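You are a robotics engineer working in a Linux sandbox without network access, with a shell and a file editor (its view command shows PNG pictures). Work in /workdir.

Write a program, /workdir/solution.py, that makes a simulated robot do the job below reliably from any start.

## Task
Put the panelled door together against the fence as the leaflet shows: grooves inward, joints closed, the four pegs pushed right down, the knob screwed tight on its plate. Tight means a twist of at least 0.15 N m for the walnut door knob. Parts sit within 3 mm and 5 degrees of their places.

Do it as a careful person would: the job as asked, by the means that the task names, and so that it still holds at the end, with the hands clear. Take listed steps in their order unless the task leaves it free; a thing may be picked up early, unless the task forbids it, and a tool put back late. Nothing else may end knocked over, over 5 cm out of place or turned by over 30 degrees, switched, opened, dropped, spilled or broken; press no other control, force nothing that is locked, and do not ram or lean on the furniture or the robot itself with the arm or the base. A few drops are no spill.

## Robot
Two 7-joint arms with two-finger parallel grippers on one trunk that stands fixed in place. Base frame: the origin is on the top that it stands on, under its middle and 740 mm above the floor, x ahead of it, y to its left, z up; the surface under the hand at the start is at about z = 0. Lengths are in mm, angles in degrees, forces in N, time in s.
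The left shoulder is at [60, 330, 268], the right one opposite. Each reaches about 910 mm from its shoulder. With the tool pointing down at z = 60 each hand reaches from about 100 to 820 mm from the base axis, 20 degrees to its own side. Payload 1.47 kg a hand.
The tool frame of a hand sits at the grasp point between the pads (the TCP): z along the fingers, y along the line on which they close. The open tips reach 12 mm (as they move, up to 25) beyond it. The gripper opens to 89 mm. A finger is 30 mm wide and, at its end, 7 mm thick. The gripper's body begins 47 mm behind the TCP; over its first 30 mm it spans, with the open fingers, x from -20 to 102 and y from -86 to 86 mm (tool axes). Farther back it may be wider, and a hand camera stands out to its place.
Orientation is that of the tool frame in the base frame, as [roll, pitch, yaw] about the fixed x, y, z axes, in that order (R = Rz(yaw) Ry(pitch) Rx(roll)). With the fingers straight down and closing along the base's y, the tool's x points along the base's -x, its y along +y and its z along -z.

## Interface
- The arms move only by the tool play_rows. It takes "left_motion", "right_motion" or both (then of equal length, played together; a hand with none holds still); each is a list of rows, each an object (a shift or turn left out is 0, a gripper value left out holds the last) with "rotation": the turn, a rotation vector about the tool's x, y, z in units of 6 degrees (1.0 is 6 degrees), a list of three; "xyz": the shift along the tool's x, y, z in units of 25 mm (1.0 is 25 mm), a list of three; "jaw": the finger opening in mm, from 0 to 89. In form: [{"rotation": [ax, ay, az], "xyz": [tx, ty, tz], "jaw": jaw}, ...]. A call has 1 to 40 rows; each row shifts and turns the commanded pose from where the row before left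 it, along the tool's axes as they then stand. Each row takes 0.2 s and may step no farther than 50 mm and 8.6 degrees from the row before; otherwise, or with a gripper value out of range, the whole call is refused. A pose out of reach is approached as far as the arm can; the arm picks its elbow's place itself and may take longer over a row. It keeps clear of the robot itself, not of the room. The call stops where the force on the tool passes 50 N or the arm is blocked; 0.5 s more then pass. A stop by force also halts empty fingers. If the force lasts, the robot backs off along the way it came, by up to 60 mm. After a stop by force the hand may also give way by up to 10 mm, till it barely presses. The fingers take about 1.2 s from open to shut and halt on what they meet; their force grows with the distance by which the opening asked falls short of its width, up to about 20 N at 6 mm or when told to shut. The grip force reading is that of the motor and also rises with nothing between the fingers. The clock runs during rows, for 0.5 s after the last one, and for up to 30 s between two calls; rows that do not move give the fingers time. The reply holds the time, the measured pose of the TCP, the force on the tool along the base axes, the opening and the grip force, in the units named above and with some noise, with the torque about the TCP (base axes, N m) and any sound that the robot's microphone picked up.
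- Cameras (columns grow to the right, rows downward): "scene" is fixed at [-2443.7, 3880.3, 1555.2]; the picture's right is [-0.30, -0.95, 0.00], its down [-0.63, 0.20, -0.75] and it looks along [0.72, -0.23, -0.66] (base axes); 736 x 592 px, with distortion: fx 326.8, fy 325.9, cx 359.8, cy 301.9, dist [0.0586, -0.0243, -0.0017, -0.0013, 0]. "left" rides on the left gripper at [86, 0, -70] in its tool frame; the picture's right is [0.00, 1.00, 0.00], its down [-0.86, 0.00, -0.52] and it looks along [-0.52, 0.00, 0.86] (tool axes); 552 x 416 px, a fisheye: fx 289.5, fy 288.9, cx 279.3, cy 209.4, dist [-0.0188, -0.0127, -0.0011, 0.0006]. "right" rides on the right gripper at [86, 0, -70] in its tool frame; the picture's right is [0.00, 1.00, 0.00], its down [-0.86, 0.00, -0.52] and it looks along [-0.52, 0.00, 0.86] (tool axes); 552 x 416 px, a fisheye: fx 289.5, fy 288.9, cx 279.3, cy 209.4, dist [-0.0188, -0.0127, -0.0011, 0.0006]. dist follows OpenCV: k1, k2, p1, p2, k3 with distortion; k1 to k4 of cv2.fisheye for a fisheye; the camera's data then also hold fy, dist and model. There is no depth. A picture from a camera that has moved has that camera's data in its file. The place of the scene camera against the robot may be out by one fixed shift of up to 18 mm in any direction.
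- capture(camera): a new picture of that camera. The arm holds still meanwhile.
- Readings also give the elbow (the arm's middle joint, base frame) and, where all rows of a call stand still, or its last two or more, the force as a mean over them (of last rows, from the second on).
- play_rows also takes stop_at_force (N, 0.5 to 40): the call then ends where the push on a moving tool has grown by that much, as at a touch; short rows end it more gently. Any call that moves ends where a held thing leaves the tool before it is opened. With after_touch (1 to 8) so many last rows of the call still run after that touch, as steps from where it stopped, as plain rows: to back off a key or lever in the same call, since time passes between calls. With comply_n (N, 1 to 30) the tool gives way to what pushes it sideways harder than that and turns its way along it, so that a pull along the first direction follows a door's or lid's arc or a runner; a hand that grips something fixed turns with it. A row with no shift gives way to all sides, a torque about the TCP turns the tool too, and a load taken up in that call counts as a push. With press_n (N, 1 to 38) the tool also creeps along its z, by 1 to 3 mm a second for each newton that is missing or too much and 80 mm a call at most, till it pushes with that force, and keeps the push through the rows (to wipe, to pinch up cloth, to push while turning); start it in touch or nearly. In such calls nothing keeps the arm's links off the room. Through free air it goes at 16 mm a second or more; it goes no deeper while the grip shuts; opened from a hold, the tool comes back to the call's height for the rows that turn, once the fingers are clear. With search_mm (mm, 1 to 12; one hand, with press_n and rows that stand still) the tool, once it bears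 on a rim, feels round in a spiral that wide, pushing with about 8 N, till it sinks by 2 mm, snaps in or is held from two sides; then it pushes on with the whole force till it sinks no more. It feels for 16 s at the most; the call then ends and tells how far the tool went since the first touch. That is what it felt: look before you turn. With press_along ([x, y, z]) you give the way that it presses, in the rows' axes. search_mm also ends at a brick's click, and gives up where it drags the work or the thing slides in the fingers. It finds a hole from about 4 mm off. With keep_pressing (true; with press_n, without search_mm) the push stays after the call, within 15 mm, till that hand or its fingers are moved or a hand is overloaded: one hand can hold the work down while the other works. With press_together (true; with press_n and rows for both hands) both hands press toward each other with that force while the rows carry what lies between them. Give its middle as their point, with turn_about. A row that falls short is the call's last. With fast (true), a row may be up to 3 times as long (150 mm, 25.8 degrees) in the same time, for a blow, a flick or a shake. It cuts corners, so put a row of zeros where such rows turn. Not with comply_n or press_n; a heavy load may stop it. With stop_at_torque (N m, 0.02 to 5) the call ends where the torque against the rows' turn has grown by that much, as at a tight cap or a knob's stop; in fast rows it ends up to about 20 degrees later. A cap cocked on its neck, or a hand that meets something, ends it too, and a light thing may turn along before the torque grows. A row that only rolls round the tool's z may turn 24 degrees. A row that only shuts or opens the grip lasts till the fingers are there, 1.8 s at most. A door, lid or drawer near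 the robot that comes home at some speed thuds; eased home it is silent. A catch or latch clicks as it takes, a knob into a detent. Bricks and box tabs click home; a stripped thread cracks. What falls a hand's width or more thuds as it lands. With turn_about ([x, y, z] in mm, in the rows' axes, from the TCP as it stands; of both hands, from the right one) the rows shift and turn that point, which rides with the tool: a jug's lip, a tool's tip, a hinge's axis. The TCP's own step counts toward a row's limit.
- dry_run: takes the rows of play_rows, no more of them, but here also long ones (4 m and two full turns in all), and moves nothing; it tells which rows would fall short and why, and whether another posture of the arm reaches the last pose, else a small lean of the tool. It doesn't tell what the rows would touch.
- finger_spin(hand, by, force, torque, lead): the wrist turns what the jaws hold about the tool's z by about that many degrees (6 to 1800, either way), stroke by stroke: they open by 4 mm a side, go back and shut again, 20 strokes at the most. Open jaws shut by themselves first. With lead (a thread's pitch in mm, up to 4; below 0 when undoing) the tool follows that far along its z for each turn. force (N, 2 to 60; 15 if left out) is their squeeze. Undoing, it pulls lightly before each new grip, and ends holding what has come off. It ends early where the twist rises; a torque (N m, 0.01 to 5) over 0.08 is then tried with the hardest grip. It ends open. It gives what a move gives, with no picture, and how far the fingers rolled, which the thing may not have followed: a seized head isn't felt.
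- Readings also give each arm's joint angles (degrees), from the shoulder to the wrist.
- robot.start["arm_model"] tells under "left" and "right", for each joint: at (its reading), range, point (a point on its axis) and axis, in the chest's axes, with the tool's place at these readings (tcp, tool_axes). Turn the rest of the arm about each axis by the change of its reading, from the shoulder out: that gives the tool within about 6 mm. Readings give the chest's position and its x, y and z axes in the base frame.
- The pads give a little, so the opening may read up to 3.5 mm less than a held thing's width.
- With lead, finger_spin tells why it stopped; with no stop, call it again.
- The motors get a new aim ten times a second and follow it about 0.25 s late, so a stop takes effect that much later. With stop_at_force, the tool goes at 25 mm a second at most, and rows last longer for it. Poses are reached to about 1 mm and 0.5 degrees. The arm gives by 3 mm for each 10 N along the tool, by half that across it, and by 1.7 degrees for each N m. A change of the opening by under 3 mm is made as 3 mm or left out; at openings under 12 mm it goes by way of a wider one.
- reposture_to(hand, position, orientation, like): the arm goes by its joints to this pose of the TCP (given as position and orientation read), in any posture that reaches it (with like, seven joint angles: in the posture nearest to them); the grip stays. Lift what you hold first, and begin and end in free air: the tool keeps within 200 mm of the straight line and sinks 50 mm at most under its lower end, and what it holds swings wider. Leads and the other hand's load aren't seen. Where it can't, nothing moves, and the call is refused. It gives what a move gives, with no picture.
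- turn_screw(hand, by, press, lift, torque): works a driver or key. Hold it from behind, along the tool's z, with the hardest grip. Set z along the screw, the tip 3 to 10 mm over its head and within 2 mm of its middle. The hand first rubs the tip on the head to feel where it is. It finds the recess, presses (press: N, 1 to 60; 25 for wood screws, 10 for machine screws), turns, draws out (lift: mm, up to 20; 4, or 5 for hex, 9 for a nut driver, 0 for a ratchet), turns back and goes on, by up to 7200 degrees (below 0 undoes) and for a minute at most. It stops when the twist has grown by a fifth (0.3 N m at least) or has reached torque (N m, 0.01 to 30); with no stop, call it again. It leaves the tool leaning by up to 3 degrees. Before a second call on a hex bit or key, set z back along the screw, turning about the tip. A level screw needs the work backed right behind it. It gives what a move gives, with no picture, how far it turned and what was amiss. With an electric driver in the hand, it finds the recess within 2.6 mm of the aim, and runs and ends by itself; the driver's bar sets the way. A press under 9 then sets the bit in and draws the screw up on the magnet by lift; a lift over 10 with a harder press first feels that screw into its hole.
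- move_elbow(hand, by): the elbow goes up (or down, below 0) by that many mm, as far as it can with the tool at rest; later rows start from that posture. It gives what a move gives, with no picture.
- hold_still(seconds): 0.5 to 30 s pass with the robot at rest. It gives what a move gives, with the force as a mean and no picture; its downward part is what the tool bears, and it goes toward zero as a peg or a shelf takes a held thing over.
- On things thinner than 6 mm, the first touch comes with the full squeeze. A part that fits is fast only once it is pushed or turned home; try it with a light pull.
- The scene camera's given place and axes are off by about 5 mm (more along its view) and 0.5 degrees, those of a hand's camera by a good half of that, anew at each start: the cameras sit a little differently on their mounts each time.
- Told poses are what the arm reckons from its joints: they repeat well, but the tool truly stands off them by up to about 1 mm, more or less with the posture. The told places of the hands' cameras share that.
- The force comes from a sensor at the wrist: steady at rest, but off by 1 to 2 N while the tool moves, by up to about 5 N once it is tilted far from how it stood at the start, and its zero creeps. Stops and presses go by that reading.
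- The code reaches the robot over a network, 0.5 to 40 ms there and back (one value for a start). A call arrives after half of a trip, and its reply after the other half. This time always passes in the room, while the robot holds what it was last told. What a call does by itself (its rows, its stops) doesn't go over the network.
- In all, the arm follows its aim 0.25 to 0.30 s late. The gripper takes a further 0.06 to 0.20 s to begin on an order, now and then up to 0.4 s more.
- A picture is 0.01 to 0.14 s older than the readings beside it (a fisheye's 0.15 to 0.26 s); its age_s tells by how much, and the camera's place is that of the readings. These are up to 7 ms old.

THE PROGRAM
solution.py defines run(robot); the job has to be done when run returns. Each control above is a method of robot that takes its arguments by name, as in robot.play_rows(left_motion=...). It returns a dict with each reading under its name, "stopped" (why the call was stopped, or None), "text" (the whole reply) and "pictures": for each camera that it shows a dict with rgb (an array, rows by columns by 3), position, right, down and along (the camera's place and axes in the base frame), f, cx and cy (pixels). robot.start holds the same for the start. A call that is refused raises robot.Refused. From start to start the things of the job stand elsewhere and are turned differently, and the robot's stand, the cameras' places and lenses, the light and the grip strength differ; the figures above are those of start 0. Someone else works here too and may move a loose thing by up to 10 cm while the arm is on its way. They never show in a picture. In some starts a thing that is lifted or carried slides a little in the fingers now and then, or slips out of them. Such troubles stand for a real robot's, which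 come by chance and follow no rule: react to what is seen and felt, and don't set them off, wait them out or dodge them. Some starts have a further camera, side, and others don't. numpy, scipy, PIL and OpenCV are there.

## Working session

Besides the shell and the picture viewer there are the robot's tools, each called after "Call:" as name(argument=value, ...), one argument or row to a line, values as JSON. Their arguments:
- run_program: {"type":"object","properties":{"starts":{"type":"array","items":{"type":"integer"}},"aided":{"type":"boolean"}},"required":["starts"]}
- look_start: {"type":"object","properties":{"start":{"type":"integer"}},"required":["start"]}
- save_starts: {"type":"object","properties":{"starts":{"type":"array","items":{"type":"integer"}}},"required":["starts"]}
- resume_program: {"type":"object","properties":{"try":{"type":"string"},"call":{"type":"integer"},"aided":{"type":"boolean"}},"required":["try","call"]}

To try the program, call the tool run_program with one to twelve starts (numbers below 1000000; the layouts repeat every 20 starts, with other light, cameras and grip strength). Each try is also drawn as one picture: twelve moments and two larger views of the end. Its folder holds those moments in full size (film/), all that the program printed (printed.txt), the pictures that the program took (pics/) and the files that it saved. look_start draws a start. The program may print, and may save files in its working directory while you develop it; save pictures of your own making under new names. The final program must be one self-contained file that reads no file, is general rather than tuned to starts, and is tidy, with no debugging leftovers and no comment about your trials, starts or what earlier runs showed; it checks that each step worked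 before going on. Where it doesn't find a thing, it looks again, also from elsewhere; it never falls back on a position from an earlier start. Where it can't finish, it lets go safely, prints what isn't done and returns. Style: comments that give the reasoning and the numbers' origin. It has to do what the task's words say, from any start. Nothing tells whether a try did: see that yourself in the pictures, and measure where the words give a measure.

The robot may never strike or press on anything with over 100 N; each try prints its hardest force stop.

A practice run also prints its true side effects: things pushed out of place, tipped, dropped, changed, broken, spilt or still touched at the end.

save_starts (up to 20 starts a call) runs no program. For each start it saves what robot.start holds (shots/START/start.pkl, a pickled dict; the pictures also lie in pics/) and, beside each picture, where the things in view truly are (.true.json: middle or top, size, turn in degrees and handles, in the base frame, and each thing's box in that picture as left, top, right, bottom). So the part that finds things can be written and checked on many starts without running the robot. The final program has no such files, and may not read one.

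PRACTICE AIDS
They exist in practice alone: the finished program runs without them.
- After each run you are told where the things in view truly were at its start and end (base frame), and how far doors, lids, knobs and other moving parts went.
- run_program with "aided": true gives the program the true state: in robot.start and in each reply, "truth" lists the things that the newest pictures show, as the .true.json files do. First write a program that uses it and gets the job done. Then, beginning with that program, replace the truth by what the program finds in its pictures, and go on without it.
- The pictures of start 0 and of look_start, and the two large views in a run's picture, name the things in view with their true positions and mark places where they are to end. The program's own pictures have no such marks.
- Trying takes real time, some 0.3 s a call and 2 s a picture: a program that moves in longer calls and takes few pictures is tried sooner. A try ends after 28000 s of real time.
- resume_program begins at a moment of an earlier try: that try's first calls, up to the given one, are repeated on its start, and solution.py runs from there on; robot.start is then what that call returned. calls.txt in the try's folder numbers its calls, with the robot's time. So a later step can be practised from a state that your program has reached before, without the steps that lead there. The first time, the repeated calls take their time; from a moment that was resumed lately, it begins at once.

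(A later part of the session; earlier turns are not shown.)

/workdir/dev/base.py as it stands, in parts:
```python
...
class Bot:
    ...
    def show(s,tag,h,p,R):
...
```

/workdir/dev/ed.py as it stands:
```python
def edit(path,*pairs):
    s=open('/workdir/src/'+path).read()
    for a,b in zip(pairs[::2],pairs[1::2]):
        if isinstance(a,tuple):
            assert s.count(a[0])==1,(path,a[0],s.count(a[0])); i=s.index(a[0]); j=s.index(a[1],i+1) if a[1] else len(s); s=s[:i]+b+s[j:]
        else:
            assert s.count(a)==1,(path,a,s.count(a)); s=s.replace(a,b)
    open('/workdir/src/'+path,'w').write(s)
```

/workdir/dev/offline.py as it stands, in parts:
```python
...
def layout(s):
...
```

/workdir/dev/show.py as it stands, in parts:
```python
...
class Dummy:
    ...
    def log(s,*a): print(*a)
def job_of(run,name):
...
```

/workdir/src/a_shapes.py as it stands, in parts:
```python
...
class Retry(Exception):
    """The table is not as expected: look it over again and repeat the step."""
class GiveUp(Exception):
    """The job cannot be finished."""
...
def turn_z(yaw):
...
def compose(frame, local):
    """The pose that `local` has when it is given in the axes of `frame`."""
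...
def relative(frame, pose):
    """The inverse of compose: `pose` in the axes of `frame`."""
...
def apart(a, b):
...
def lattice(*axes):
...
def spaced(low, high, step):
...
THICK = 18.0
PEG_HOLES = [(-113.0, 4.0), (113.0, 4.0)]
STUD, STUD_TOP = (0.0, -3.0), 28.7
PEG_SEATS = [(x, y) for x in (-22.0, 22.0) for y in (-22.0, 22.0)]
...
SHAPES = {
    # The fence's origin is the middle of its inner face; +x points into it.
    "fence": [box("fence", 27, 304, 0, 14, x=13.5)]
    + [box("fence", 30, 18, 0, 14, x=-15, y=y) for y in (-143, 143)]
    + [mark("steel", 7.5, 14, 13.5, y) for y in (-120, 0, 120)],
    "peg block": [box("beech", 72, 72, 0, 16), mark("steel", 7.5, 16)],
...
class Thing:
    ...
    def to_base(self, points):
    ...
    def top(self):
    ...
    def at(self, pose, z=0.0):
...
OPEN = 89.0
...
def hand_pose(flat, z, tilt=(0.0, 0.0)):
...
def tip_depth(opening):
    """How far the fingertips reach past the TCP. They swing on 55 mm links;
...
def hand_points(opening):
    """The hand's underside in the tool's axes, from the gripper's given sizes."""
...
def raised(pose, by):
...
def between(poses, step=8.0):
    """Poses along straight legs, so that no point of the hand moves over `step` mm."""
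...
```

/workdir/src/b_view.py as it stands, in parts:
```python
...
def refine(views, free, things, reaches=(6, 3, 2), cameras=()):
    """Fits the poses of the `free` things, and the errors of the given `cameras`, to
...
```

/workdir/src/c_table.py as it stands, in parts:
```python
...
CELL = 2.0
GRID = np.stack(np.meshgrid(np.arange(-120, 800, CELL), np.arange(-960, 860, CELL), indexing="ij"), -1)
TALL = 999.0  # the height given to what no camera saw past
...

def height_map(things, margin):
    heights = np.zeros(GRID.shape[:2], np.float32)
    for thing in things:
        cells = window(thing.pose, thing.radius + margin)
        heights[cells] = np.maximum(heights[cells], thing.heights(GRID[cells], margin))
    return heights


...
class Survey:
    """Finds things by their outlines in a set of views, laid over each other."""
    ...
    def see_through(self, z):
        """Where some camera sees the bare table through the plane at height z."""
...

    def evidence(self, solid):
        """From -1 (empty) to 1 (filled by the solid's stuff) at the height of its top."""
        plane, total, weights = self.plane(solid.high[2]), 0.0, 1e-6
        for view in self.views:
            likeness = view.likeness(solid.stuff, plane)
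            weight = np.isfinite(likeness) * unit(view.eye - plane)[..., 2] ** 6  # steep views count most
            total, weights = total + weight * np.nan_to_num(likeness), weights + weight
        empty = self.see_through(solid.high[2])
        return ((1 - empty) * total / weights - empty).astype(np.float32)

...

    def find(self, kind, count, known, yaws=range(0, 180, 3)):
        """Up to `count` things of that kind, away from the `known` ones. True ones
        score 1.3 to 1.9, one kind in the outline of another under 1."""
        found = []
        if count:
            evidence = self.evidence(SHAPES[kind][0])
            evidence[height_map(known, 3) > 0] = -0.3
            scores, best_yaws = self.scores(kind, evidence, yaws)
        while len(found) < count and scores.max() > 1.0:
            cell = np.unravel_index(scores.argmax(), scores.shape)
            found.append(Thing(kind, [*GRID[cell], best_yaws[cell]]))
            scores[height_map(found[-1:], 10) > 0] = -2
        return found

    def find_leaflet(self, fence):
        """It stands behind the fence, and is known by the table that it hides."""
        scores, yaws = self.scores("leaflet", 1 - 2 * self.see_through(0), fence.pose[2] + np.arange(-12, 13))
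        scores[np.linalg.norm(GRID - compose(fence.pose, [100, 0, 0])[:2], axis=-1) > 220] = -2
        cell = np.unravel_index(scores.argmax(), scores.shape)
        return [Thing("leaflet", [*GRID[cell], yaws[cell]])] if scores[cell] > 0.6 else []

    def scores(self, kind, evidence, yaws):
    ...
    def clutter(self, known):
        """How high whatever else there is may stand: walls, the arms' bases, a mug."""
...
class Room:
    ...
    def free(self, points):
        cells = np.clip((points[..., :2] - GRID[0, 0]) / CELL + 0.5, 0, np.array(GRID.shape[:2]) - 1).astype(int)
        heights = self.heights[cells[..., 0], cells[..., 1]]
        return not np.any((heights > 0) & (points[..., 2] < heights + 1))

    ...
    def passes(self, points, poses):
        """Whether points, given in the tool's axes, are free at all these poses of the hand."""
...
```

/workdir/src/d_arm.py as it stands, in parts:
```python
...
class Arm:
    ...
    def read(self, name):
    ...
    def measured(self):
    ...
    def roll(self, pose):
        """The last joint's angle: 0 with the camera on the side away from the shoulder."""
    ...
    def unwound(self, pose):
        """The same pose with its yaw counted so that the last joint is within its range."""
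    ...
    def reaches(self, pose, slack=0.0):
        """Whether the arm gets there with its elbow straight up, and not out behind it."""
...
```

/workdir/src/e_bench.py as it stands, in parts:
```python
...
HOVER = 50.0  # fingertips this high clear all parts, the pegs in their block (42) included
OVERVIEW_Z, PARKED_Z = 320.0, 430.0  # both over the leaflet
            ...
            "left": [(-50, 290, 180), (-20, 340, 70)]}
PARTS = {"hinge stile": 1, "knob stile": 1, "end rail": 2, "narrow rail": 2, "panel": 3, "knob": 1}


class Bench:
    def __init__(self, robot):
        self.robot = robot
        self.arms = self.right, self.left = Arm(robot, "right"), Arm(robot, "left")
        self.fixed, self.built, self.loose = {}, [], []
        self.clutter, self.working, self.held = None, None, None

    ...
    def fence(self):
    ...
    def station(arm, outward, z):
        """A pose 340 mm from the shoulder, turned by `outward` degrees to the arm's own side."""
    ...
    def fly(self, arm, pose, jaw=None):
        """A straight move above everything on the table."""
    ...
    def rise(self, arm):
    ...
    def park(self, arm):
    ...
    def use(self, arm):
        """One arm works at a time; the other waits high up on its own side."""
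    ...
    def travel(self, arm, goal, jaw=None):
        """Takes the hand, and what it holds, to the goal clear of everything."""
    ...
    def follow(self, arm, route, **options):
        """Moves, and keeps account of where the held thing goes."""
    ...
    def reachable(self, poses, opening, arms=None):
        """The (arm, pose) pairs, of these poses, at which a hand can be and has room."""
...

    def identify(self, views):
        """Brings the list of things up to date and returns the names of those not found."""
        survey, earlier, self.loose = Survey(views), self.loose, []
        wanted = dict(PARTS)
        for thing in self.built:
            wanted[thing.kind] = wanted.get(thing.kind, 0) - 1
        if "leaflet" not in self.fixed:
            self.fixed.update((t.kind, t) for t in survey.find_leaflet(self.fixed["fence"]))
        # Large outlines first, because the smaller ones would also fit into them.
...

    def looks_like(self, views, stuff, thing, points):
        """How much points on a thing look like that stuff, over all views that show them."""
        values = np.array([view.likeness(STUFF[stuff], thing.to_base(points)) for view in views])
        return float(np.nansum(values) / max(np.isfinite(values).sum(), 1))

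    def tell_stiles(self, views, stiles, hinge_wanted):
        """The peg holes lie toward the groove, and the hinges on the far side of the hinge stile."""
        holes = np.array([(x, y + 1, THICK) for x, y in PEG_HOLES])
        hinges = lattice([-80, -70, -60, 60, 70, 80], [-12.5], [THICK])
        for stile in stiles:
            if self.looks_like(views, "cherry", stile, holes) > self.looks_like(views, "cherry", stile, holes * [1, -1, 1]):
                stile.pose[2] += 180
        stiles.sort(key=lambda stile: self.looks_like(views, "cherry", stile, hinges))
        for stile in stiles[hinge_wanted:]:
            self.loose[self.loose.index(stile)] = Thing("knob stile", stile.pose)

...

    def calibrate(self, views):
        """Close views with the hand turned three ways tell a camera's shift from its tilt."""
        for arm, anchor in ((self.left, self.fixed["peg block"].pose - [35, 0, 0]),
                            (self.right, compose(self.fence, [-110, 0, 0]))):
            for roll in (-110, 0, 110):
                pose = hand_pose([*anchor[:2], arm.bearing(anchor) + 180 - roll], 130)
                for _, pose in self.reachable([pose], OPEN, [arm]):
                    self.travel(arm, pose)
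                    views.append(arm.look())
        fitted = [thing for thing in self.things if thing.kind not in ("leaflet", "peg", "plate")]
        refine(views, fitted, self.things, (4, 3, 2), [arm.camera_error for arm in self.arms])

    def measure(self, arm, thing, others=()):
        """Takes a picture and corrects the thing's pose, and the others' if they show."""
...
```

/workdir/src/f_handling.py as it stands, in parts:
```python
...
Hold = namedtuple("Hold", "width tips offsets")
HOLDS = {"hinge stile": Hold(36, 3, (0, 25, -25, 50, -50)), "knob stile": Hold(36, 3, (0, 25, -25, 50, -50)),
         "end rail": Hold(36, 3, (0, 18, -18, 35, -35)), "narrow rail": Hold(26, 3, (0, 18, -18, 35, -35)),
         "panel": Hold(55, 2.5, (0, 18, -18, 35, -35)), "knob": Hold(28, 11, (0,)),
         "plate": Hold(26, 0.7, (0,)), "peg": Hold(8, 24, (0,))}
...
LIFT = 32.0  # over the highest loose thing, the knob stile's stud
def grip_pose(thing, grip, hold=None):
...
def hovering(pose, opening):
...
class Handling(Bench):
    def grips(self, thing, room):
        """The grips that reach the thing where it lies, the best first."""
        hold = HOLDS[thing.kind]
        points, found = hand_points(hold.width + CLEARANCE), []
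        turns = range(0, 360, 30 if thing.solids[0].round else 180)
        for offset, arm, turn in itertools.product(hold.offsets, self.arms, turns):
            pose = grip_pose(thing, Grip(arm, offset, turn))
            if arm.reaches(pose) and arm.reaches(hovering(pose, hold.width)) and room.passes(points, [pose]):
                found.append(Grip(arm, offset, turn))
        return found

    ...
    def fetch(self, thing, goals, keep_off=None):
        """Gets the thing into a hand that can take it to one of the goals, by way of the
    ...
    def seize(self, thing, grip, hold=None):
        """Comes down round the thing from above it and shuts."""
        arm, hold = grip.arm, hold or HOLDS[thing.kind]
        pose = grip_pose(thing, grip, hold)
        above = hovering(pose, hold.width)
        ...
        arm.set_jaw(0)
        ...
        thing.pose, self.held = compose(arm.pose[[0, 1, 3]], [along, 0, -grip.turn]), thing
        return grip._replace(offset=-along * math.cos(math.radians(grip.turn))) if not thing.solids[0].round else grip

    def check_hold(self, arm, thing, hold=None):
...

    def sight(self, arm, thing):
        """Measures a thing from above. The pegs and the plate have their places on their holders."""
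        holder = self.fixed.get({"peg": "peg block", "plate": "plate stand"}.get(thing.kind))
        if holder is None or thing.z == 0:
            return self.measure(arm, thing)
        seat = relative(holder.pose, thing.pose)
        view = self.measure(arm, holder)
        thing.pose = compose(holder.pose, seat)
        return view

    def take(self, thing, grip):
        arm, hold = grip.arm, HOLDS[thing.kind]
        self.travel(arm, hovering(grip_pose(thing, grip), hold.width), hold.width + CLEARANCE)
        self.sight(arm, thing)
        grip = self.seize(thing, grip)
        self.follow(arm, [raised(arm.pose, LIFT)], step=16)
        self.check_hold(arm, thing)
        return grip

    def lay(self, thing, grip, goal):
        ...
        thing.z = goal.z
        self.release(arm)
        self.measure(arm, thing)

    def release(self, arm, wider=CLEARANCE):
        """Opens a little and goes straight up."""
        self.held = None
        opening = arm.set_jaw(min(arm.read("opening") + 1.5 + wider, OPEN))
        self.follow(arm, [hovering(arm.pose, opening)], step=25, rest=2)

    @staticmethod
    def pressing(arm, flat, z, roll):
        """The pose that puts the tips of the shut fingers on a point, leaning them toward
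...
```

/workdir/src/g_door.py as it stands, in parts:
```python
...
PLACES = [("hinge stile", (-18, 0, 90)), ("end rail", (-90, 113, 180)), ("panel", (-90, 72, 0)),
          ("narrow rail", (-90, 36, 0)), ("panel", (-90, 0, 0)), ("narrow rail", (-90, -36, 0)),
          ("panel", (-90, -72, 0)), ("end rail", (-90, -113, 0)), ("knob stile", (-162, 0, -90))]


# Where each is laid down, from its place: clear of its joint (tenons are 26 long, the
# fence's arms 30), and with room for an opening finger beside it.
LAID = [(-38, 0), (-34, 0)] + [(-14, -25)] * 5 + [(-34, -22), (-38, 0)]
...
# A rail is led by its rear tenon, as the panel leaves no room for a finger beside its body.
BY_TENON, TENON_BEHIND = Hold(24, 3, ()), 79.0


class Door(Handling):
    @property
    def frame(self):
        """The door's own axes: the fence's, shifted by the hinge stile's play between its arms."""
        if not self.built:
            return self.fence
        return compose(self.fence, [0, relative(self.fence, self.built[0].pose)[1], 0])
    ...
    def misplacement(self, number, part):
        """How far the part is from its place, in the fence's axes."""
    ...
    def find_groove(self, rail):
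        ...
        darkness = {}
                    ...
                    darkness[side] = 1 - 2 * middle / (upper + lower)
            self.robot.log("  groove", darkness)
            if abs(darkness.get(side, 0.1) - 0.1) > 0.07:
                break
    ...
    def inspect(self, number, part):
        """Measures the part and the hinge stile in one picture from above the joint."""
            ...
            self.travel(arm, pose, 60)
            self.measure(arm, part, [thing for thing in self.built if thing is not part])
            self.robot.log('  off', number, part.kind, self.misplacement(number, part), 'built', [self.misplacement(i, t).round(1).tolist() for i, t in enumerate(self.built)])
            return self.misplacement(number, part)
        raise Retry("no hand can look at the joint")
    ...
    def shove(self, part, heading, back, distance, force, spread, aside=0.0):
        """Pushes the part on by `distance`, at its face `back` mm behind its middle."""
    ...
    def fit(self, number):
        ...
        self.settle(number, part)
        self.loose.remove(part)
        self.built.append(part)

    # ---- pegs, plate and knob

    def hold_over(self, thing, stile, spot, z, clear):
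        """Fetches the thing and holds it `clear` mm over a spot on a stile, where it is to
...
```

```bash
cd /workdir; python3 - <<'E'
exec(open('dev/ed.py').read())
edit('c_table.py',
'''    def evidence(self, solid):
        """From -1 (empty) to 1 (filled by the solid's stuff) at the height of its top."""
        plane, total, weights = self.plane(solid.high[2]), 0.0, 1e-6
        for view in self.views:
            likeness = view.likeness(solid.stuff, plane)
''','''    def evidence(self, stuff, z):
        """From -1 (empty) to 1 (filled by that stuff) at height z."""
        plane, total, weights = self.plane(z), 0.0, 1e-6
        for view in self.views:
            likeness = view.likeness(stuff, plane)
''',
'empty = self.see_through(solid.high[2])','empty = self.see_through(z)',
'''    def find(self, kind, count, known, yaws=range(0, 180, 3)):
        """Up to `count` things of that kind, away from the `known` ones. True ones
        score 1.3 to 1.9, one kind in the outline of another under 1."""
        found = []
        if count:
            evidence = self.evidence(SHAPES[kind][0])
''','''    def find(self, kind, count, known, yaws=range(0, 180, 3), z=0.0):
        """Up to `count` things of that kind that stand at height z, away from the `known`
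        ones. True ones score 1.3 to 1.9, one kind in the outline of another under 1."""
        found, body = [], SHAPES[kind][0]
        if count > 0:
            evidence = self.evidence(body.stuff, z + body.high[2])
''',
'self.scores(kind, evidence, yaws)\n        while','self.scores(kind, evidence, [0] if body.round else yaws)\n        while',
'found.append(Thing(kind, [*GRID[cell], best_yaws[cell]]))','found.append(Thing(kind, [*GRID[cell], best_yaws[cell]], z))',
'''    def find_leaflet(self''','''    def misses(self, thing):
        """Whether the bare table shows where the body of a board should be."""
        body = thing.solids[0]
        points = lattice(*(spaced(body.low[k] + 3, body.high[k] - 3, 3) for k in (0, 1)), body.high[2:])
        return self.see_through(body.high[2])[cells_at(thing.to_base(points))].mean() > 0.12

    def find_leaflet(self''',
'''def height_map(''','''def cells_at(points):
    cells = np.clip((points[..., :2] - GRID[0, 0]) / CELL + 0.5, 0, np.array(GRID.shape[:2]) - 1).astype(int)
    return cells[..., 0], cells[..., 1]


def height_map(''',
'''        cells = np.clip((points[..., :2] - GRID[0, 0]) / CELL + 0.5, 0, np.array(GRID.shape[:2]) - 1).astype(int)
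        heights = self.heights[cells[..., 0], cells[..., 1]]
''','''        heights = self.heights[cells_at(points)]
''')
edit('e_bench.py',
'"panel": 3, "knob": 1}','"panel": 3,\n         "peg": 4, "plate": 1, "knob": 1}',
('    def identify(self, views):','    def looks_like('),'''    def lacking(self, kind):
        return PARTS[kind] - [thing.kind for thing in self.built + self.loose].count(kind)

    def identify(self, views):
        """Brings the list of things up to date and returns the names of those not found."""
        survey, fresh = Survey(views), not self.right.camera_error.any()

        def confirmed(things, others=(), cameras=()):
            shares = refine(views, [*things, *others], [*self.things, *things], (6, 4, 3, 2), cameras) if things else []
            return [thing for thing, share in zip(things, shares) if share > 0.6]

        # What was known is looked for at its last place first: there it may touch its neighbours.
        shifted = [n for n, part in enumerate(self.built) if not part.round and survey.misses(part)]
        kept = min(shifted, default=len(self.built))
        earlier = [thing for thing in self.loose + self.built[kept:] if thing.kind != "peg"]
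        self.built, self.loose = self.built[:kept], []
        self.loose = confirmed(earlier)

        # Large outlines first, because the smaller ones would also fit into them.
        if "leaflet" not in self.fixed:
            self.fixed.update((t.kind, t) for t in survey.find_leaflet(self.fixed["fence"]))
        found = survey.find("hinge stile", self.lacking("hinge stile") + self.lacking("knob stile"), self.things)
        for kind in ("end rail", "narrow rail", "panel"):
            found += survey.find(kind, self.lacking(kind), self.things + found)
        for kind in ("peg block", "plate stand"):
            if kind not in self.fixed:
                self.fixed.update((kind, t) for t in survey.find(kind, 1, self.things + found, range(-45, 45, 3)))
        found += survey.find("knob", self.lacking("knob"), self.things + found)
        if fresh:
            anchors = [thing for thing in self.fixed.values() if thing.kind != "leaflet"]
            found = confirmed(found, anchors, [arm.camera_error for arm in self.arms])
        else:
            found = confirmed(found)
        self.loose += self.tell_stiles(views, found)

        if "plate stand" in self.fixed and self.lacking("plate"):
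            self.loose += confirmed([Thing("plate", self.fixed["plate stand"].pose, 10.0)])
        for z, beside in ((0.0, self.things), (THICK, [])):
            self.loose += confirmed(survey.find("plate", self.lacking("plate"), beside, z=z))
        if "peg block" in self.fixed:
            pegs = [Thing("peg", compose(self.fixed["peg block"].pose, [*seat, 0]), 4.0) for seat in PEG_SEATS]
            self.loose += [peg for peg in pegs if self.shows_peg(views, peg)]
        self.clutter = survey.clutter(self.things)
        return ([kind for kind in PARTS if self.lacking(kind) > 0]
                + [kind for kind in ("peg block", "plate stand") if kind not in self.fixed])

''',
('    def tell_stiles(','    def calibrate('),'''    def shows_peg(self, views, peg):
        return self.looks_like(views, "walnut", peg, lattice([0], [0], spaced(22, 36, 2))) > 0.4

    def tell_stiles(self, views, found):
        """The peg holes lie toward the groove, and the hinges on the far side of the hinge stile."""
        stiles = [thing for thing in found if thing.kind == "hinge stile"]
        holes = np.array([(x, y + 1, THICK) for x, y in PEG_HOLES])
        hinges = lattice([-80, -70, -60, 60, 70, 80], [-12.5], [THICK])
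        for stile in stiles:
            if self.looks_like(views, "cherry", stile, holes) > self.looks_like(views, "cherry", stile, holes * [1, -1, 1]):
                stile.pose[2] += 180
        stiles.sort(key=lambda stile: self.looks_like(views, "cherry", stile, hinges))
        plain = stiles[self.lacking("hinge stile"):]
        return [Thing("knob stile", thing.pose) if thing in plain else thing for thing in found]

''',
'self.clutter, self.working, self.held = None, None, None','self.clutter, self.working, self.held, self.way_back = None, None, None, None')
edit('f_handling.py',
'30 if thing.solids[0].round else 180','30 if thing.round else 180',
'return grip._replace(offset=-along * math.cos(math.radians(grip.turn))) if not thing.solids[0].round else grip',
'return grip if thing.round else grip._replace(offset=-along * math.cos(math.radians(grip.turn)))',
('    def sight(self','    def take('),'''    def sight(self, arm, thing):
        """Measures a thing from above. A peg has its place in the block, if it is there."""
        if thing.kind != "peg":
            return self.measure(arm, thing)
        block = self.fixed["peg block"]
        seat = relative(block.pose, thing.pose)
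        view = self.measure(arm, block)
        thing.pose = compose(block.pose, seat)
        if not self.shows_peg([view], thing):
            raise Retry("the peg is not where it was")
        return view

''',
'''        grip = self.seize(thing, grip)
        self.follow(arm, [raised(arm.pose, LIFT)], step=16)
''','''        grip = self.seize(thing, grip)
        self.way_back = grip, thing.at(thing.pose, thing.z)
        self.follow(arm, [raised(arm.pose, LIFT)], step=16)
''',
'''        self.release(arm)
        self.measure(arm, thing)

''','''        self.release(arm)
        self.sight(arm, thing)

''',
'''        self.held = None
        opening =''','''        self.held = self.way_back = None
        opening =''',
'''    @staticmethod
    def pressing(''','''    def let_go(self):
        """Leaves the working hand empty and over the table. What it carries is put back
        where it was taken, or else set down on the spot: it is never dropped."""
        arm = self.working
        if self.way_back:
            try:
                self.follow(arm, [hovering(arm.pose, arm.read("opening"))], step=10)
                self.check_hold(arm, self.held)
                self.lay(self.held, *self.way_back)
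            except Retry:
                if self.held and arm.read("opening") > 3:
                    arm.move(raised(arm.pose, -self.held.z), step=4, touch=5)
        if self.held or arm.pose[2] < HOVER + tip_depth(0) - 5:
            self.release(arm, 6)

    @staticmethod
    def pressing(''',
)
edit('g_door.py',
'''            self.robot.log("  groove", darkness)
''','',
'''            self.measure(arm, part, [thing for thing in self.built if thing is not part])
            self.robot.log('  off', number, part.kind, self.misplacement(number, part), 'built', [self.misplacement(i, t).round(1).tolist() for i, t in enumerate(self.built)])
''','''            self.measure(arm, part, [thing for thing in self.built[:2] if thing is not part])
''',
('    def hold_over(',None),'''    def hold_over(self, thing, stile, spot, z):
        """Fetches the thing and holds it over a spot on a stile, where it is to stand at
        height z. Returns the arm and the pose that puts it there."""
        def seat(yaw):
            return thing.at([*stile.to_base([*spot, 0])[:2], yaw], z)

        grip, goal = self.fetch(thing, [seat(yaw) for yaw in range(0, 360, 30)])
        arm = grip.arm
        self.travel(arm, raised(grip_pose(goal, grip), LIFT))
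        self.check_hold(arm, thing)
        self.measure(arm, stile, [thing] * (thing.kind != "peg"))
        return arm, arm.pose + [*(seat(0).origin - thing.origin), 0, 0, 0]

    def thread(self, arm, home, rim):
        """Lowers the held thing to `home` past a rim `rim` mm above it. If it lands on the
        rim it is lifted and tried a little aside: to feel round would drag the door along."""
        for along, across in PECKS:
            aim = home + [*turn_z(home[3]) @ [along, across, 0], 0, 0, 0]
            self.follow(arm, [raised(aim, rim + 3)], step=10, rest=1)
            if not self.follow(arm, [raised(aim, rim - 5)], step=1.2, touch=4):
                # 2 mm too deep, the arm's give makes 7 N.
                self.follow(arm, [raised(aim, -2)], step=2, touch=15)
                return
            self.follow(arm, [raised(aim, rim + 3)], step=10)
            self.check_hold(arm, self.held)
        raise Retry(f"the {self.held.kind} does not go in")

    def done(self, thing):
        self.loose.remove(thing)
        self.built.append(thing)

    def peg(self, stile, hole):
        def ways(peg):
            room = self.room(1, peg)
            goals = [peg.at([*stile.to_base([*hole, 0])[:2], yaw]) for yaw in range(0, 360, 30)]
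            return len(set(self.grips(peg, room)) & {grip for goal in goals for grip in self.grips(goal, room)})

        peg = max((thing for thing in self.loose if thing.kind == "peg"), key=ways)
        arm, home = self.hold_over(peg, stile, hole, 0.0)
        self.thread(arm, home, THICK)
        self.release(arm)
        # A firm push on its head. Right down, it stands on the table, 38 high.
        peg.z = 0.0
        arm.set_jaw(0)
        arm.move(hand_pose(arm.pose[[0, 1, 3]], peg.top + tip_depth(0) - 6), step=2, touch=25, rest=2)
        height = arm.measured()[2] - tip_depth(0)
        self.follow(arm, [hovering(arm.pose, 0)], step=25, rest=2)
        if abs(height - peg.top) > 2.5:
            raise Retry("the peg is not right down")
        self.done(peg)

    def plate(self):
        plate, stile = next(thing for thing in self.loose if thing.kind == "plate"), self.built[8]
        arm, home = self.hold_over(plate, stile, STUD, THICK)
        self.thread(arm, home, STUD_TOP - THICK)
        plate.z = THICK
        self.release(arm)
        self.measure(arm, plate, [stile])
        if apart(plate.pose, stile.to_base([*STUD, 0])) > 3:
            raise Retry("the plate is not on the stud")
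        self.done(plate)

    def knob(self):
        knob = next(thing for thing in self.loose if thing.kind == "knob")
        arm, home = self.hold_over(knob, self.built[8], STUD, self.built[-1].top)
        self.follow(arm, [raised(home, 10)], step=10, rest=1)
        self.follow(arm, [raised(home, 2)], step=1, touch=4)
        self.way_back = None
        for _ in range(6):
            reply = arm.reading = self.robot.finger_spin(hand=arm.side, by=1800, lead=PITCH, torque=TWIST)
            if reply["stopped"]:
                break
        arm.pose = arm.measured()
        tight = "torque" in (reply["stopped"] or "") and arm.pose[2] < home[2] + 2
        knob.z = self.built[-1].top
        self.release(arm, 0)
        self.measure(arm, knob)
        if not tight:
            raise Retry("the knob is not tight")
        self.done(knob)

    def square_up(self):
        """Screwing may have shifted the door: centres it, and closes it up against the fence."""
        stile = self.built[8]
        for _ in range(3):
            self.inspect(8, stile)
            aside = relative(self.fence, stile.pose)[1]
            if abs(aside) > 1.5:
                rail = stile.at(compose(self.fence, [-90, aside + math.copysign(113, aside), 0]))
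                self.shove(rail, -math.copysign(90, aside), 18, abs(aside), 15, 50)
            self.shove(stile, 0, 18, 2 - self.misplacement(8, stile)[0], 30, 70)
            stile.pose = compose(self.fence, PLACES[8][1])
            dx, _, turn = self.inspect(8, stile)
            if dx > -1.2 and abs(turn) < 0.7 and abs(relative(self.fence, stile.pose)[1]) < 2:
                return
        raise Retry("the door does not lie square against the fence")

    # ---- the whole job

    def step(self):
        number = len(self.built)
        if number < len(PLACES):
            self.fit(number)
        elif STEPS[number] == "peg":
            stile, hole = PEGS[number - len(PLACES)]
            self.peg(self.built[stile], hole)
        elif STEPS[number] == "plate":
            self.plate()
        else:
            self.knob()

    def build(self):
        for arm in self.arms:
            self.fly(arm, raised(arm.pose, OVERVIEW_Z - arm.pose[2]))
        self.park(self.left)
        calibrated = False
        for _ in range(ATTEMPTS):
            try:
                views = self.survey()
                if not calibrated:
                    self.calibrate(views)
                    calibrated = True
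                while len(self.built) < len(STEPS):
                    self.step()
                return self.square_up()
            except Retry as trouble:
                print(f"Looking again: {trouble}.")
                self.clear_hand()
        raise GiveUp("too much went wrong")

    def clear_hand(self):
        try:
            self.let_go()
        except Retry as trouble:
            print(f"While letting go: {trouble}.")


def run(robot):
    door = Door(robot)
    try:
        door.build()
        print("The door is together.")
    except (GiveUp, Retry, robot.Refused) as trouble:
        print(f"Stopped: {trouble}. Not done: {', '.join(STEPS[len(door.built):] or ['squaring up'])}.")
        door.clear_hand()
    try:
        door.rise(door.working)
    except (Retry, robot.Refused) as trouble:
        print(f"The hand stays low: {trouble}.")
''',
'''        self.loose.remove(part)
        self.built.append(part)

    # ---- pegs''','''        self.done(part)

    # ---- pegs''',
'''(-162, 0, -90))]

''','''(-162, 0, -90))]
# The hole farthest from the block comes first, while there is a choice of pegs to reach it with.
PEGS = [(stile, hole) for stile in (0, 8) for hole in PEG_HOLES]
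STEPS = [kind for kind, _ in PLACES] + ["peg"] * len(PEGS) + ["plate", "knob"]
''',
'''BY_TENON, TENON_BEHIND = Hold(24, 3, ()), 79.0
''','''BY_TENON, TENON_BEHIND = Hold(24, 3, ()), 79.0
# Where to try a hole, along and across the pads. It takes a thing from 0.8 mm off; the
# pads centre the thing across, so only along them can it be far out.
PECKS = [(0, 0), (1.2, 0), (-1.2, 0), (0.6, 1.1), (-0.6, -1.1), (-0.6, 1.1), (0.6, -1.1),
         (2.5, 0), (-2.5, 0), (3.8, 0), (-3.8, 0)]
PITCH = 1.0  # the knob sank 6.5 mm in six turns
TWIST = 0.22  # N m: the 0.15 asked for, and a margin for the wrist's sensor
ATTEMPTS = 14
''')
E
cat > dev/dry.py <<'E'
# kinematic dry run of the planner over layouts: no physics, no pictures
exec(open('/workdir/dev/show.py').read())
import traceback
REF=job_of('runs/012_start0',13)
def dry(s,verbose=False,prepare=None):
    start=pickle.load(open(f'/workdir/shots/{s}/start.pkl','rb'))
    class R: pass
    r=R(); r.start=start; r.Refused=KeyError
    job=Door(r); T=layout(s); stats={'len':0,'drag':0,'take':0,'bad':0,'high':0}; log=[]
    job.fixed={t.kind:t for t in T if t.kind in('fence','leaflet','peg block')}
    p=[t for t in T if t.kind=='plate'][0]; job.fixed['plate stand']=Thing('plate stand',p.pose)
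    job.loose=[t for t in T if t.kind in PARTS]
    f=job.fence; C=np.zeros(GRID.shape[:2],np.float32)
    C[GRID[...,1]<f[1]-635]=TALL; C[GRID[...,0]>f[0]+260]=TALL; C[GRID[...,0]<0]=TALL
    for y in(330,-330): C[np.hypot(GRID[...,0]-60,GRID[...,1]-y)<62]=TALL
    job.clutter=C
    for arm in job.arms:
        arm.reading={f'{arm.side}_opening':OPEN}
        def move(*goals,step=45,jaw=None,touch=None,rest=0,arm=arm):
            path=between([arm.pose,*goals])
            if not all(arm.reaches(p,8) for p in path): stats['bad']+=1; log.append(f'UNREACH {arm.side} {arm.pose} {goals} {traceback.extract_stack()[-3].name}')
            stats['len']+=len(path)*8/step*.2+.9
            if job.held and max(g[2] for g in goals)>130: stats['high']+=1
            arm.pose=np.array(goals[-1],float)
            if jaw is not None: arm.jaw=arm.reading[f'{arm.side}_opening']=jaw
        def set_jaw(o,arm=arm): arm.jaw=arm.reading[f'{arm.side}_opening']=o; return o
        arm.move=move; arm.set_jaw=set_jaw; arm.measured=lambda arm=arm:arm.pose.copy(); arm.look=lambda:None
    job.measure=lambda *a,**k:None; job.shows_peg=lambda *a:True
    def hold(arm,thing,hold=None): arm.reading[f'{arm.side}_opening']=(hold or HOLDS[thing.kind]).width
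    job.check_hold=hold
    def groove(rail):
        ok=False
        for side in (1,-1):
            poses = [hand_pose(compose(compose(rail.pose, [along, 140 * side, 90 * side + turn]), [-86, 0, 180]), 72) for turn in (0, 30, -30, 60, -60) for along in (0, 40, -40)]
            for arm,pose in itertools.islice(job.reachable(poses,OPEN,sorted(job.arms,key=lambda a:a is not job.working)),1):
                job.travel(arm,pose,OPEN); ok=True
            if ok: break
        if not ok: raise Retry('groove')
        rail.groove_known=True
    job.find_groove=groove
    for n in('take','drag_along','lay'):
        def w(f,n=n):
            def g(*a):
                stats[n[:4]]=stats.get(n[:4],0)+1
                log.append(n+' '+' '.join(f'{x.kind}{x.pose.round()}' if isinstance(x,Thing) else x.side if isinstance(x,Arm) else f'{x.arm.side},{x.offset:.0f},{x.turn}' if isinstance(x,Grip) else str(np.round(x)) for x in a)); return f(*a)
            return g
        setattr(job,n,w(getattr(job,n)))
    def spin(**k): return {**job.working.reading,'stopped':'torque'}
    r.finger_spin=spin
    if prepare: prepare(job)
    t0=time.time(); res='ok'
    try:
        for arm in job.arms: job.fly(arm,raised(arm.pose,OVERVIEW_Z-arm.pose[2]))
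        job.park(job.left); job.use(job.right)
        while len(job.built)<len(STEPS):
            try: job.step()
            except Retry as e:
                if 'right down' in str(e): job.done([t for t in job.loose if t.kind=='peg' and t.z==0][0])
                elif 'not tight' in str(e): job.done([t for t in job.loose if t.kind=='knob'][0])
                else: raise
        job.square_up(); job.rise(job.working)
    except Retry as e:
        res=f'FAIL step {len(job.built)}: {e} in '+'>'.join(x.name for x in traceback.extract_tb(e.__traceback__)[1:] if x.name!='g')
    print(s,job.fence[:2],res,{k:round(v) for k,v in stats.items()},f'{time.time()-t0:.0f}s',flush=True)
    for l in log:
        if verbose or 'UNREACH' in l: print('   ',l[:260])
    return job
if __name__=='__main__':
    for s in sys.argv[2:] or range(20): dry(int(s),sys.argv[1]=='v')
E
ls shots | head -30 | tr '\n' ' '; (timeout 550 python3 dev/dry.py q 0 1 2 3 4 5 6 7 8 9 > v/d1.txt 2>&1 &  timeout 550 python3 dev/dry.py q 10 11 12 13 14 15 16 17 18 19 > v/d2.txt 2>&1; wait); cat v/d1.txt v/d2.txt
```

```text
0 1 10 11 12 13 14 15 16 17 18 19 2 3 4 5 6 7 8 9 0 [440.  40.] FAIL step 0: no clear way for the hand in step>fit>make_room>bring>fetch>take>travel {'len': 5, 'drag': 0, 'take': 1, 'bad': 3, 'high': 0} 0s
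    UNREACH right [ 489.1 -107.8  256.6  360.    -0.     0. ] (array([ 489.1, -107.8,  320. ,  360. ,   -0. ,    0. ]),) dry
    UNREACH left [454.8 368.4 257.9 360.   -0.   -0. ] (array([454.8, 368.4, 320. , 360. ,  -0. ,  -0. ]),) dry
    UNREACH left [454.8 368.4 320.  360.   -0.   -0. ] (array([388.51, 418.  , 430.  , 195.  ,   0.  ,   0.  ]),) park
1 [ 490. -110.] FAIL step 0: no clear way for the hand in step>fit>make_room>bring>fetch>take>travel {'len': 6, 'drag': 0, 'take': 1, 'bad': 3, 'high': 0} 0s
    UNREACH right [ 369.2 -130.7  318.1  360.     0.     0. ] (array([ 369.2, -130.7,  320. ,  360. ,    0. ,    0. ]),) dry
    UNREACH left [431.4 167.4 250.    0.   -0.   -0. ] (array([431.4, 167.4, 320. ,   0. ,  -0. ,  -0. ]),) dry
    UNREACH left [431.4 167.4 320.    0.   -0.   -0. ] (array([388.41, 418.2 , 430.  , 195.  ,   0.  ,   0.  ]),) park
2 [ 490. -110.] FAIL step 0: no clear way for the hand in step>fit>make_room>bring>fetch>take>travel {'len': 6, 'drag': 0, 'take': 1, 'bad': 3, 'high': 0} 0s
    UNREACH right [ 434.4 -159.3  241.9  360.1   -0.1   -0. ] (array([ 434.4, -159.3,  320. ,  360.1,   -0.1,   -0. ]),) dry
    UNREACH left [357.3 159.8 326.3   0.   -0.   -0. ] (array([357.3, 159.8, 320. ,   0. ,  -0. ,  -0. ]),) dry
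    UNREACH left [357.3 159.8 320.    0.   -0.   -0. ] (array([388.61, 417.9 , 430.  , 195.  ,   0.  ,   0.  ]),) park
3 [ 490. -210.] FAIL step 7: no hand can slide the end rail in step>fit>settle><genexpr>>advance>slide {'len': 415, 'drag': 0, 'take': 10, 'bad': 4, 'high': 0, 'lay': 10} 6s
    UNREACH right [ 394.8 -241.6  305.4  359.9    0.    -0. ] (array([ 394.8, -241.6,  320. ,  359.9,    0. ,   -0. ]),) dry
    UNREACH left [359.2 155.9 331.1   0.   -0.   -0. ] (array([359.2, 155.9, 320. ,   0. ,  -0. ,  -0. ]),) dry
    UNREACH left [359.2 155.9 320.    0.   -0.   -0. ] (array([388.31, 417.9 , 430.  , 195.  ,   0.  ,   0.  ]),) park
    UNREACH right [ 394.8 -241.6  320.   359.9    0.    -0. ] (array([ 388.31, -418.1 ,  430.  ,  165.  ,    0.  ,    0.  ]),) park
4 [ 490. -210.] FAIL step 0: no clear way for the hand in step>fit>make_room>bring>fetch>take>travel {'len': 6, 'drag': 0, 'take': 1, 'bad': 3, 'high': 0} 0s
    UNREACH right [ 379.3 -265.2  345.8  360.    -0.2   -0.1] (array([ 379.3, -265.2,  320. ,  360. ,   -0.2,   -0.1]),) dry
    UNREACH left [384.5  73.7 304.7   0.   -0.   -0. ] (array([384.5,  73.7, 320. ,   0. ,  -0. ,  -0. ]),) dry
    UNREACH left [384.5  73.7 320.    0.   -0.   -0. ] (array([388.41, 418.1 , 430.  , 195.  ,   0.  ,   0.  ]),) park
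5 [ 490. -160.] FAIL step 0: no clear way for the hand in step>fit>make_room>bring>fetch>take>travel {'len': 6, 'drag': 0, 'take': 1, 'bad': 3, 'high': 0} 0s
    UNREACH right [ 385.6 -255.7  316.7  360.     0.1   -0.1] (array([ 385.6, -255.7,  320. ,  360. ,    0.1,   -0.1]),) dry
    UNREACH left [374.4 111.7 298.3  -0.1   0.    0.1] (array([374.4, 111.7, 320. ,  -0.1,   0. ,   0.1]),) dry
    UNREACH left [374.4 111.7 320.   -0.1   0.    0.1] (array([388.31, 418.  , 430.  , 195.  ,   0.  ,   0.  ]),) park
6 [ 490. -160.] FAIL step 0: no clear way for the hand in step>fit>make_room>bring>fetch>take>travel {'len': 6, 'drag': 0, 'take': 1, 'bad': 3, 'high': 0} 0s
    UNREACH right [ 394.3 -242.5  314.7  360.    -0.    -0.1] (array([ 394.3, -242.5,  320. ,  360. ,   -0. ,   -0.1]),) dry
    UNREACH left [466.7 170.7 275.3   0.   -0.   -0. ] (array([466.7, 170.7, 320. ,   0. ,  -0. ,  -0. ]),) dry
    UNREACH left [466.7 170.7 320.    0.   -0.   -0. ] (array([388.41, 418.2 , 430.  , 195.  ,   0.  ,   0.  ]),) park
7 [ 490. -160.] FAIL step 0: no clear way for the hand in step>fit>make_room>bring>fetch>take>travel {'len': 6, 'drag': 0, 'take': 1, 'bad': 3, 'high': 0} 0s
    UNREACH right [ 374.4 -116.1  311.8  359.9    0.    -0. ] (array([ 374.4, -116.1,  320. ,  359.9,    0. ,   -0. ]),) dry
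    UNREACH left [357.  159.9 316.7   0.    0.    0. ] (array([357. , 159.9, 320. ,   0. ,   0. ,   0. ]),) dry
    UNREACH left [357.  159.9 320.    0.    0.    0. ] (array([388.31, 418.  , 430.  , 195.  ,   0.  ,   0.  ]),) park
8 [ 490. -110.] FAIL step 0: no clear way for the hand in step>fit>bring>fetch>take>travel {'len': 6, 'drag': 0, 'take': 1, 'bad': 3, 'high': 0} 0s
    UNREACH right [ 419.5 -195.   289.3  360.     0.    -0. ] (array([ 419.5, -195. ,  320. ,  360. ,    0. ,   -0. ]),) dry
    UNREACH left [438.7 147.4 297.3   0.   -0.   -0. ] (array([438.7, 147.4, 320. ,   0. ,  -0. ,  -0. ]),) dry
    UNREACH left [438.7 147.4 320.    0.   -0.   -0. ] (array([388.51, 417.9 , 430.  , 195.  ,   0.  ,   0.  ]),) park
9 [ 440. -160.] FAIL step 0: no clear way for the hand in step>fit>bring>fetch>take>travel {'len': 7, 'drag': 0, 'take': 1, 'bad': 3, 'high': 0} 0s
    UNREACH right [ 388.6 -249.8  347.5  360.1    0.1   -0.1] (array([ 388.6, -249.8,  320. ,  360.1,    0.1,   -0.1]),) dry
    UNREACH left [458.9  60.4 217.1   0.1   0.    0. ] (array([458.9,  60.4, 320. ,   0.1,   0. ,   0. ]),) dry
    UNREACH left [458.9  60.4 320.    0.1   0.    0. ] (array([388.41, 417.8 , 430.  , 195.  ,   0.  ,   0.  ]),) park
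10 [ 490. -110.] FAIL step 0: no clear way for the hand in step>fit>make_room>bring>fetch>take>travel {'len': 6, 'drag': 0, 'take': 1, 'bad': 3, 'high': 0} 0s
    UNREACH right [ 414.5 -205.   275.6  360.     0.    -0. ] (array([ 414.5, -205. ,  320. ,  360. ,    0. ,   -0. ]),) dry
    UNREACH left [436.6 155.4 297.9   0.1   0.   -0.1] (array([436.6, 155.4, 320. ,   0.1,   0. ,  -0.1]),) dry
    UNREACH left [436.6 155.4 320.    0.1   0.   -0.1] (array([388.31, 417.9 , 430.  , 195.  ,   0.  ,   0.  ]),) park
11 [ 490. -110.] FAIL step 0: no clear way for the hand in step>fit>make_room>bring>fetch>take>travel {'len': 6, 'drag': 0, 'take': 1, 'bad': 3, 'high': 0} 0s
    UNREACH right [ 421.7 -190.8  276.3  360.    -0.     0. ] (array([ 421.7, -190.8,  320. ,  360. ,   -0. ,    0. ]),) dry
    UNREACH left [455.9 236.4 324.3   0.    0.   -0.1] (array([455.9, 236.4, 320. ,   0. ,   0. ,  -0.1]),) dry
    UNREACH left [455.9 236.4 320.    0.    0.   -0.1] (array([388.31, 418.  , 430.  , 195.  ,   0.  ,   0.  ]),) park
12 [ 490. -210.] FAIL step 7: no hand can slide the end rail in step>fit>settle><genexpr>>advance>slide {'len': 393, 'drag': 1, 'take': 9, 'bad': 2, 'high': 0, 'lay': 9} 6s
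    UNREACH left [463.2   8.2 342.5  -0.1  -0.    0. ] (array([463.2,   8.2, 320. ,  -0.1,  -0. ,   0. ]),) dry
    UNREACH left [463.2   8.2 320.   -0.1  -0.    0. ] (array([388.41, 417.9 , 430.  , 195.  ,   0.  ,   0.  ]),) park
13 [ 490. -110.] FAIL step 0: no clear way for the hand in step>fit>make_room>bring>fetch>take>travel {'len': 6, 'drag': 0, 'take': 1, 'bad': 3, 'high': 0} 0s
    UNREACH right [ 359.9 -154.7  332.9  360.     0.1    0. ] (array([ 359.9, -154.7,  320. ,  360. ,    0.1,    0. ]),) dry
    UNREACH left [381.7  86.5 344.2   0.   -0.   -0. ] (array([381.7,  86.5, 320. ,   0. ,  -0. ,  -0. ]),) dry
    UNREACH left [381.7  86.5 320.    0.   -0.   -0. ] (array([388.51, 418.1 , 430.  , 195.  ,   0.  ,   0.  ]),) park
14 [ 490. -210.] FAIL step 0: no clear way for the hand in step>fit>make_room>bring>fetch>take>travel {'len': 6, 'drag': 0, 'take': 1, 'bad': 3, 'high': 0} 0s
    UNREACH right [ 452.1 -264.   240.1  360.1    0.1    0. ] (array([ 452.1, -264. ,  320. ,  360.1,    0.1,    0. ]),) dry
    UNREACH left [439.  147.1 277.5   0.    0.   -0.1] (array([439. , 147.1, 320. ,   0. ,   0. ,  -0.1]),) dry
    UNREACH left [439.  147.1 320.    0.    0.   -0.1] (array([388.41, 418.  , 430.  , 195.  ,   0.  ,   0.  ]),) park
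15 [440. -60.] FAIL step 0: no clear way for the hand in step>fit>make_room>bring>fetch>take>travel {'len': 6, 'drag': 0, 'take': 1, 'bad': 3, 'high': 0} 0s
    UNREACH right [382.8 -84.4 307.1 360.   -0.   -0. ] (array([382.8, -84.4, 320. , 360. ,  -0. ,  -0. ]),) dry
    UNREACH left [538.6 351.1 244.8 360.    0.   -0.1] (array([538.6, 351.1, 320. , 360. ,   0. ,  -0.1]),) dry
    UNREACH left [538.6 351.1 320.  360.    0.   -0.1] (array([388.41, 418.1 , 430.  , 195.  ,   0.  ,   0.  ]),) park
16 [ 490. -210.] FAIL step 0: no clear way for the hand in step>fit>make_room>bring>fetch>take>travel {'len': 7, 'drag': 0, 'take': 1, 'bad': 3, 'high': 0} 0s
    UNREACH right [ 390.7 -248.7  276.1  360.    -0.    -0.1] (array([ 390.7, -248.7,  320. ,  360. ,   -0. ,   -0.1]),) dry
    UNREACH left [461.6  35.2 217.1   0.    0.1  -0.1] (array([461.6,  35.2, 320. ,   0. ,   0.1,  -0.1]),) dry
    UNREACH left [461.6  35.2 320.    0.    0.1  -0.1] (array([388.41, 418.  , 430.  , 195.  ,   0.  ,   0.  ]),) park
17 [ 390. -210.] FAIL step 0: no clear way for the hand in step>fit>make_room>bring>fetch>take>travel {'len': 6, 'drag': 0, 'take': 1, 'bad': 3, 'high': 0} 0s
    UNREACH right [ 368.4 -281.1  310.2  359.8   -0.1   -0.1] (array([ 368.4, -281.1,  320. ,  359.8,   -0.1,   -0.1]),) dry
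    UNREACH left [448.3 115.3 284.5  -0.1   0.   -0. ] (array([448.3, 115.3, 320. ,  -0.1,   0. ,  -0. ]),) dry
    UNREACH left [448.3 115.3 320.   -0.1   0.   -0. ] (array([388.31, 418.  , 430.  , 195.  ,   0.  ,   0.  ]),) park
18 [440. -60.] FAIL step 0: no clear way for the hand in step>fit>make_room>bring>fetch>take>travel {'len': 6, 'drag': 0, 'take': 1, 'bad': 3, 'high': 0} 0s
    UNREACH right [ 427.5 -177.   240.1  360.     0.    -0. ] (array([ 427.5, -177. ,  320. ,  360. ,    0. ,   -0. ]),) dry
    UNREACH left [373.2 117.9 326.6   0.    0.    0. ] (array([373.2, 117.9, 320. ,   0. ,   0. ,   0. ]),) dry
    UNREACH left [373.2 117.9 320.    0.    0.    0. ] (array([388.31, 418.  , 430.  , 195.  ,   0.  ,   0.  ]),) park
19 [ 490. -110.] FAIL step 0: no clear way for the hand in step>fit>make_room>bring>fetch>take>travel {'len': 6, 'drag': 0, 'take': 1, 'bad': 3, 'high': 0} 0s
    UNREACH right [ 363.5 -145.   310.5  360.    -0.1    0. ] (array([ 363.5, -145. ,  320. ,  360. ,   -0.1,    0. ]),) dry
    UNREACH left [350.5 174.7 334.1   0.   -0.    0. ] (array([350.5, 174.7, 320. ,   0. ,  -0. ,   0. ]),) dry
    UNREACH left [350.5 174.7 320.    0.   -0.    0. ] (array([388.31, 417.9 , 430.  , 195.  ,   0.  ,   0.  ]),) park
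```

```bash
cd /workdir; python3 - <<'E'
s=open('dev/dry.py').read()
s=s.replace('''        for arm in job.arms: job.fly(arm,raised(arm.pose,OVERVIEW_Z-arm.pose[2]))
        job.park(job.left); job.use(job.right)
''','''        job.left.pose=job.station(job.left,15,PARKED_Z); job.right.pose=job.station(job.right,-15,OVERVIEW_Z); job.use(job.right)
''').replace("    for l in log:\n        if verbose or 'UNREACH' in l: print('   ',l[:260])","    for l in log if verbose else [l for l in log if 'UNREACH' in l][:1]: print('   ',l[:220])")
s=s.replace("{k:round(v) for k,v in stats.items()}","' '.join(f'{k}={v:.0f}' for k,v in stats.items() if v and k!='lay')")
open('dev/dry.py','w').write(s)
E
cat > dev/dry.sh <<'E'
cd /workdir; export OMP_NUM_THREADS=1; (timeout 560 python3 dev/dry.py q 0 1 2 3 4 5 6 7 8 9 > v/d1.txt 2>&1 &  timeout 560 python3 dev/dry.py q 10 11 12 13 14 15 16 17 18 19 > v/d2.txt 2>&1; wait); cat v/d1.txt v/d2.txt
E
bash dev/dry.sh
```

```text
0 [440.  40.] ok len=652 drag=1 take=18 10s
1 [ 490. -110.] ok len=639 take=17 9s
2 [ 490. -110.] ok len=631 take=18 9s
3 [ 490. -210.] FAIL step 7: no hand can slide the end rail in step>fit>settle><genexpr>>advance>slide len=407 take=10 6s
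4 [ 490. -210.] FAIL step 7: no hand can slide the end rail in step>fit>settle><genexpr>>advance>slide len=411 take=11 6s
5 [ 490. -160.] ok len=596 take=17 8s
6 [ 490. -160.] ok len=635 drag=1 take=17 9s
7 [ 490. -160.] ok len=638 take=18 9s
8 [ 490. -110.] ok len=636 drag=1 take=15 9s
9 [ 440. -160.] ok len=624 drag=1 take=16 9s
10 [ 490. -110.] ok len=631 take=19 9s
11 [ 490. -110.] ok len=634 drag=1 take=17 9s
12 [ 490. -210.] FAIL step 7: no hand can slide the end rail in step>fit>settle><genexpr>>advance>slide len=383 drag=1 take=9 6s
13 [ 490. -110.] FAIL step 4: no clear way for the hand in step>fit>bring>fetch>take>travel len=176 take=6 3s
14 [ 490. -210.] FAIL step 3: no clear way for the hand in step>fit>bring>fetch>take>travel len=170 take=6 high=1 3s
15 [440. -60.] ok len=654 drag=1 take=16 9s
16 [ 490. -210.] FAIL step 7: no hand can slide the end rail in step>fit>settle><genexpr>>advance>slide len=368 take=10 5s
17 [ 390. -210.] ok len=785 drag=1 take=20 14s
18 [440. -60.] ok len=638 take=17 9s
19 [ 490. -110.] ok len=593 take=16 8s
```

```bash
cd /workdir; cat > dev/t.py <<'E'
__name__='x'
exec(open('/workdir/dev/dry.py').read())
def prep(job):
    f=job.travel
    def g(arm,goal,jaw=None):
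        try: return f(arm,goal,jaw)
        except Retry:
            goal=arm.unwound(goal); pts=hand_points(max(arm.read('opening'),jaw or 0))
            print(arm.side,arm.pose,goal,arm.roll(arm.pose),arm.roll(goal),arm.reaches(goal),[job.room(m).passes(pts,[p]) for m in(0,3) for p in (arm.pose,goal)]); raise
    job.travel=g
for s in (13,14): dry(s,True,prep)
E
python3 dev/t.py | cut -c1-200
```

```text
left [388.51 242.1  320.   165.     0.     0.  ] [ 199.61 -345.69   72.17   65.      0.      0.  ] 0.0 36.66410101639953 True [True, False, True, False]
13 [ 490. -110.] FAIL step 4: no clear way for the hand in step>fit>bring>fetch>take>travel len=176 take=6 3s
    take narrow rail[ 402. -240.  102.] right,0,180
    lay narrow rail[ 402. -240.  102.] right,0,180 narrow rail[ 400. -320.    0.]
    take hinge stile[295. -41. -18.] right,0,180
    lay hinge stile[295. -41. -18.] right,0,180 hinge stile[ 434. -110.   90.]
    take end rail[278. 111. 162.] right,0,0
    lay end rail[278. 111. 162.] right,-0,0 end rail[366.   3. 180.]
    take panel[ 278. -183.  -68.] right,0,180
    lay panel[ 278. -183.  -68.] right,0,180 panel[386. -63.   0.]
    take narrow rail[ 400. -320.    0.] right,0,180
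    lay narrow rail[ 400. -320.    0.] right,0,180 narrow rail[386. -99.   0.]
    take panel[ 192. -362.   65.] left,18,0
right [ 420. -138.   95.  180.    0.    0.] [610.    30.    75.09 225.     0.     0.  ] 28.072486935852965 -11.793429684910478 True [True, True, True, True]
14 [ 490. -210.] FAIL step 3: no clear way for the hand in step>fit>bring>fetch>take>travel len=170 take=6 high=1 3s
    take narrow rail[ 433. -112.  -96.] right,0,180
    lay narrow rail[ 433. -112.  -96.] right,0,180 narrow rail[610.  30.  45.]
    take narrow rail[ 344. -304. -149.] right,0,0
    lay narrow rail[ 344. -304.  211.] right,-0,0 narrow rail[ 340. -450.  180.]
    take hinge stile[406.   0.  -1.] right,0,180
    lay hinge stile[406.   0.  -1.] right,0,180 hinge stile[ 434. -210.   90.]
    take end rail[ 287. -108.  -45.] right,0,0
    lay end rail[ 287. -108.  315.] right,-0,0 end rail[366. -97. 180.]
    take panel[ 223. -280.   88.] left,0,0
    lay panel[ 223. -280.   88.] left,-0,0 panel[ 386. -163.  180.]
    take narrow rail[610.  30.  45.] right,0,180
```

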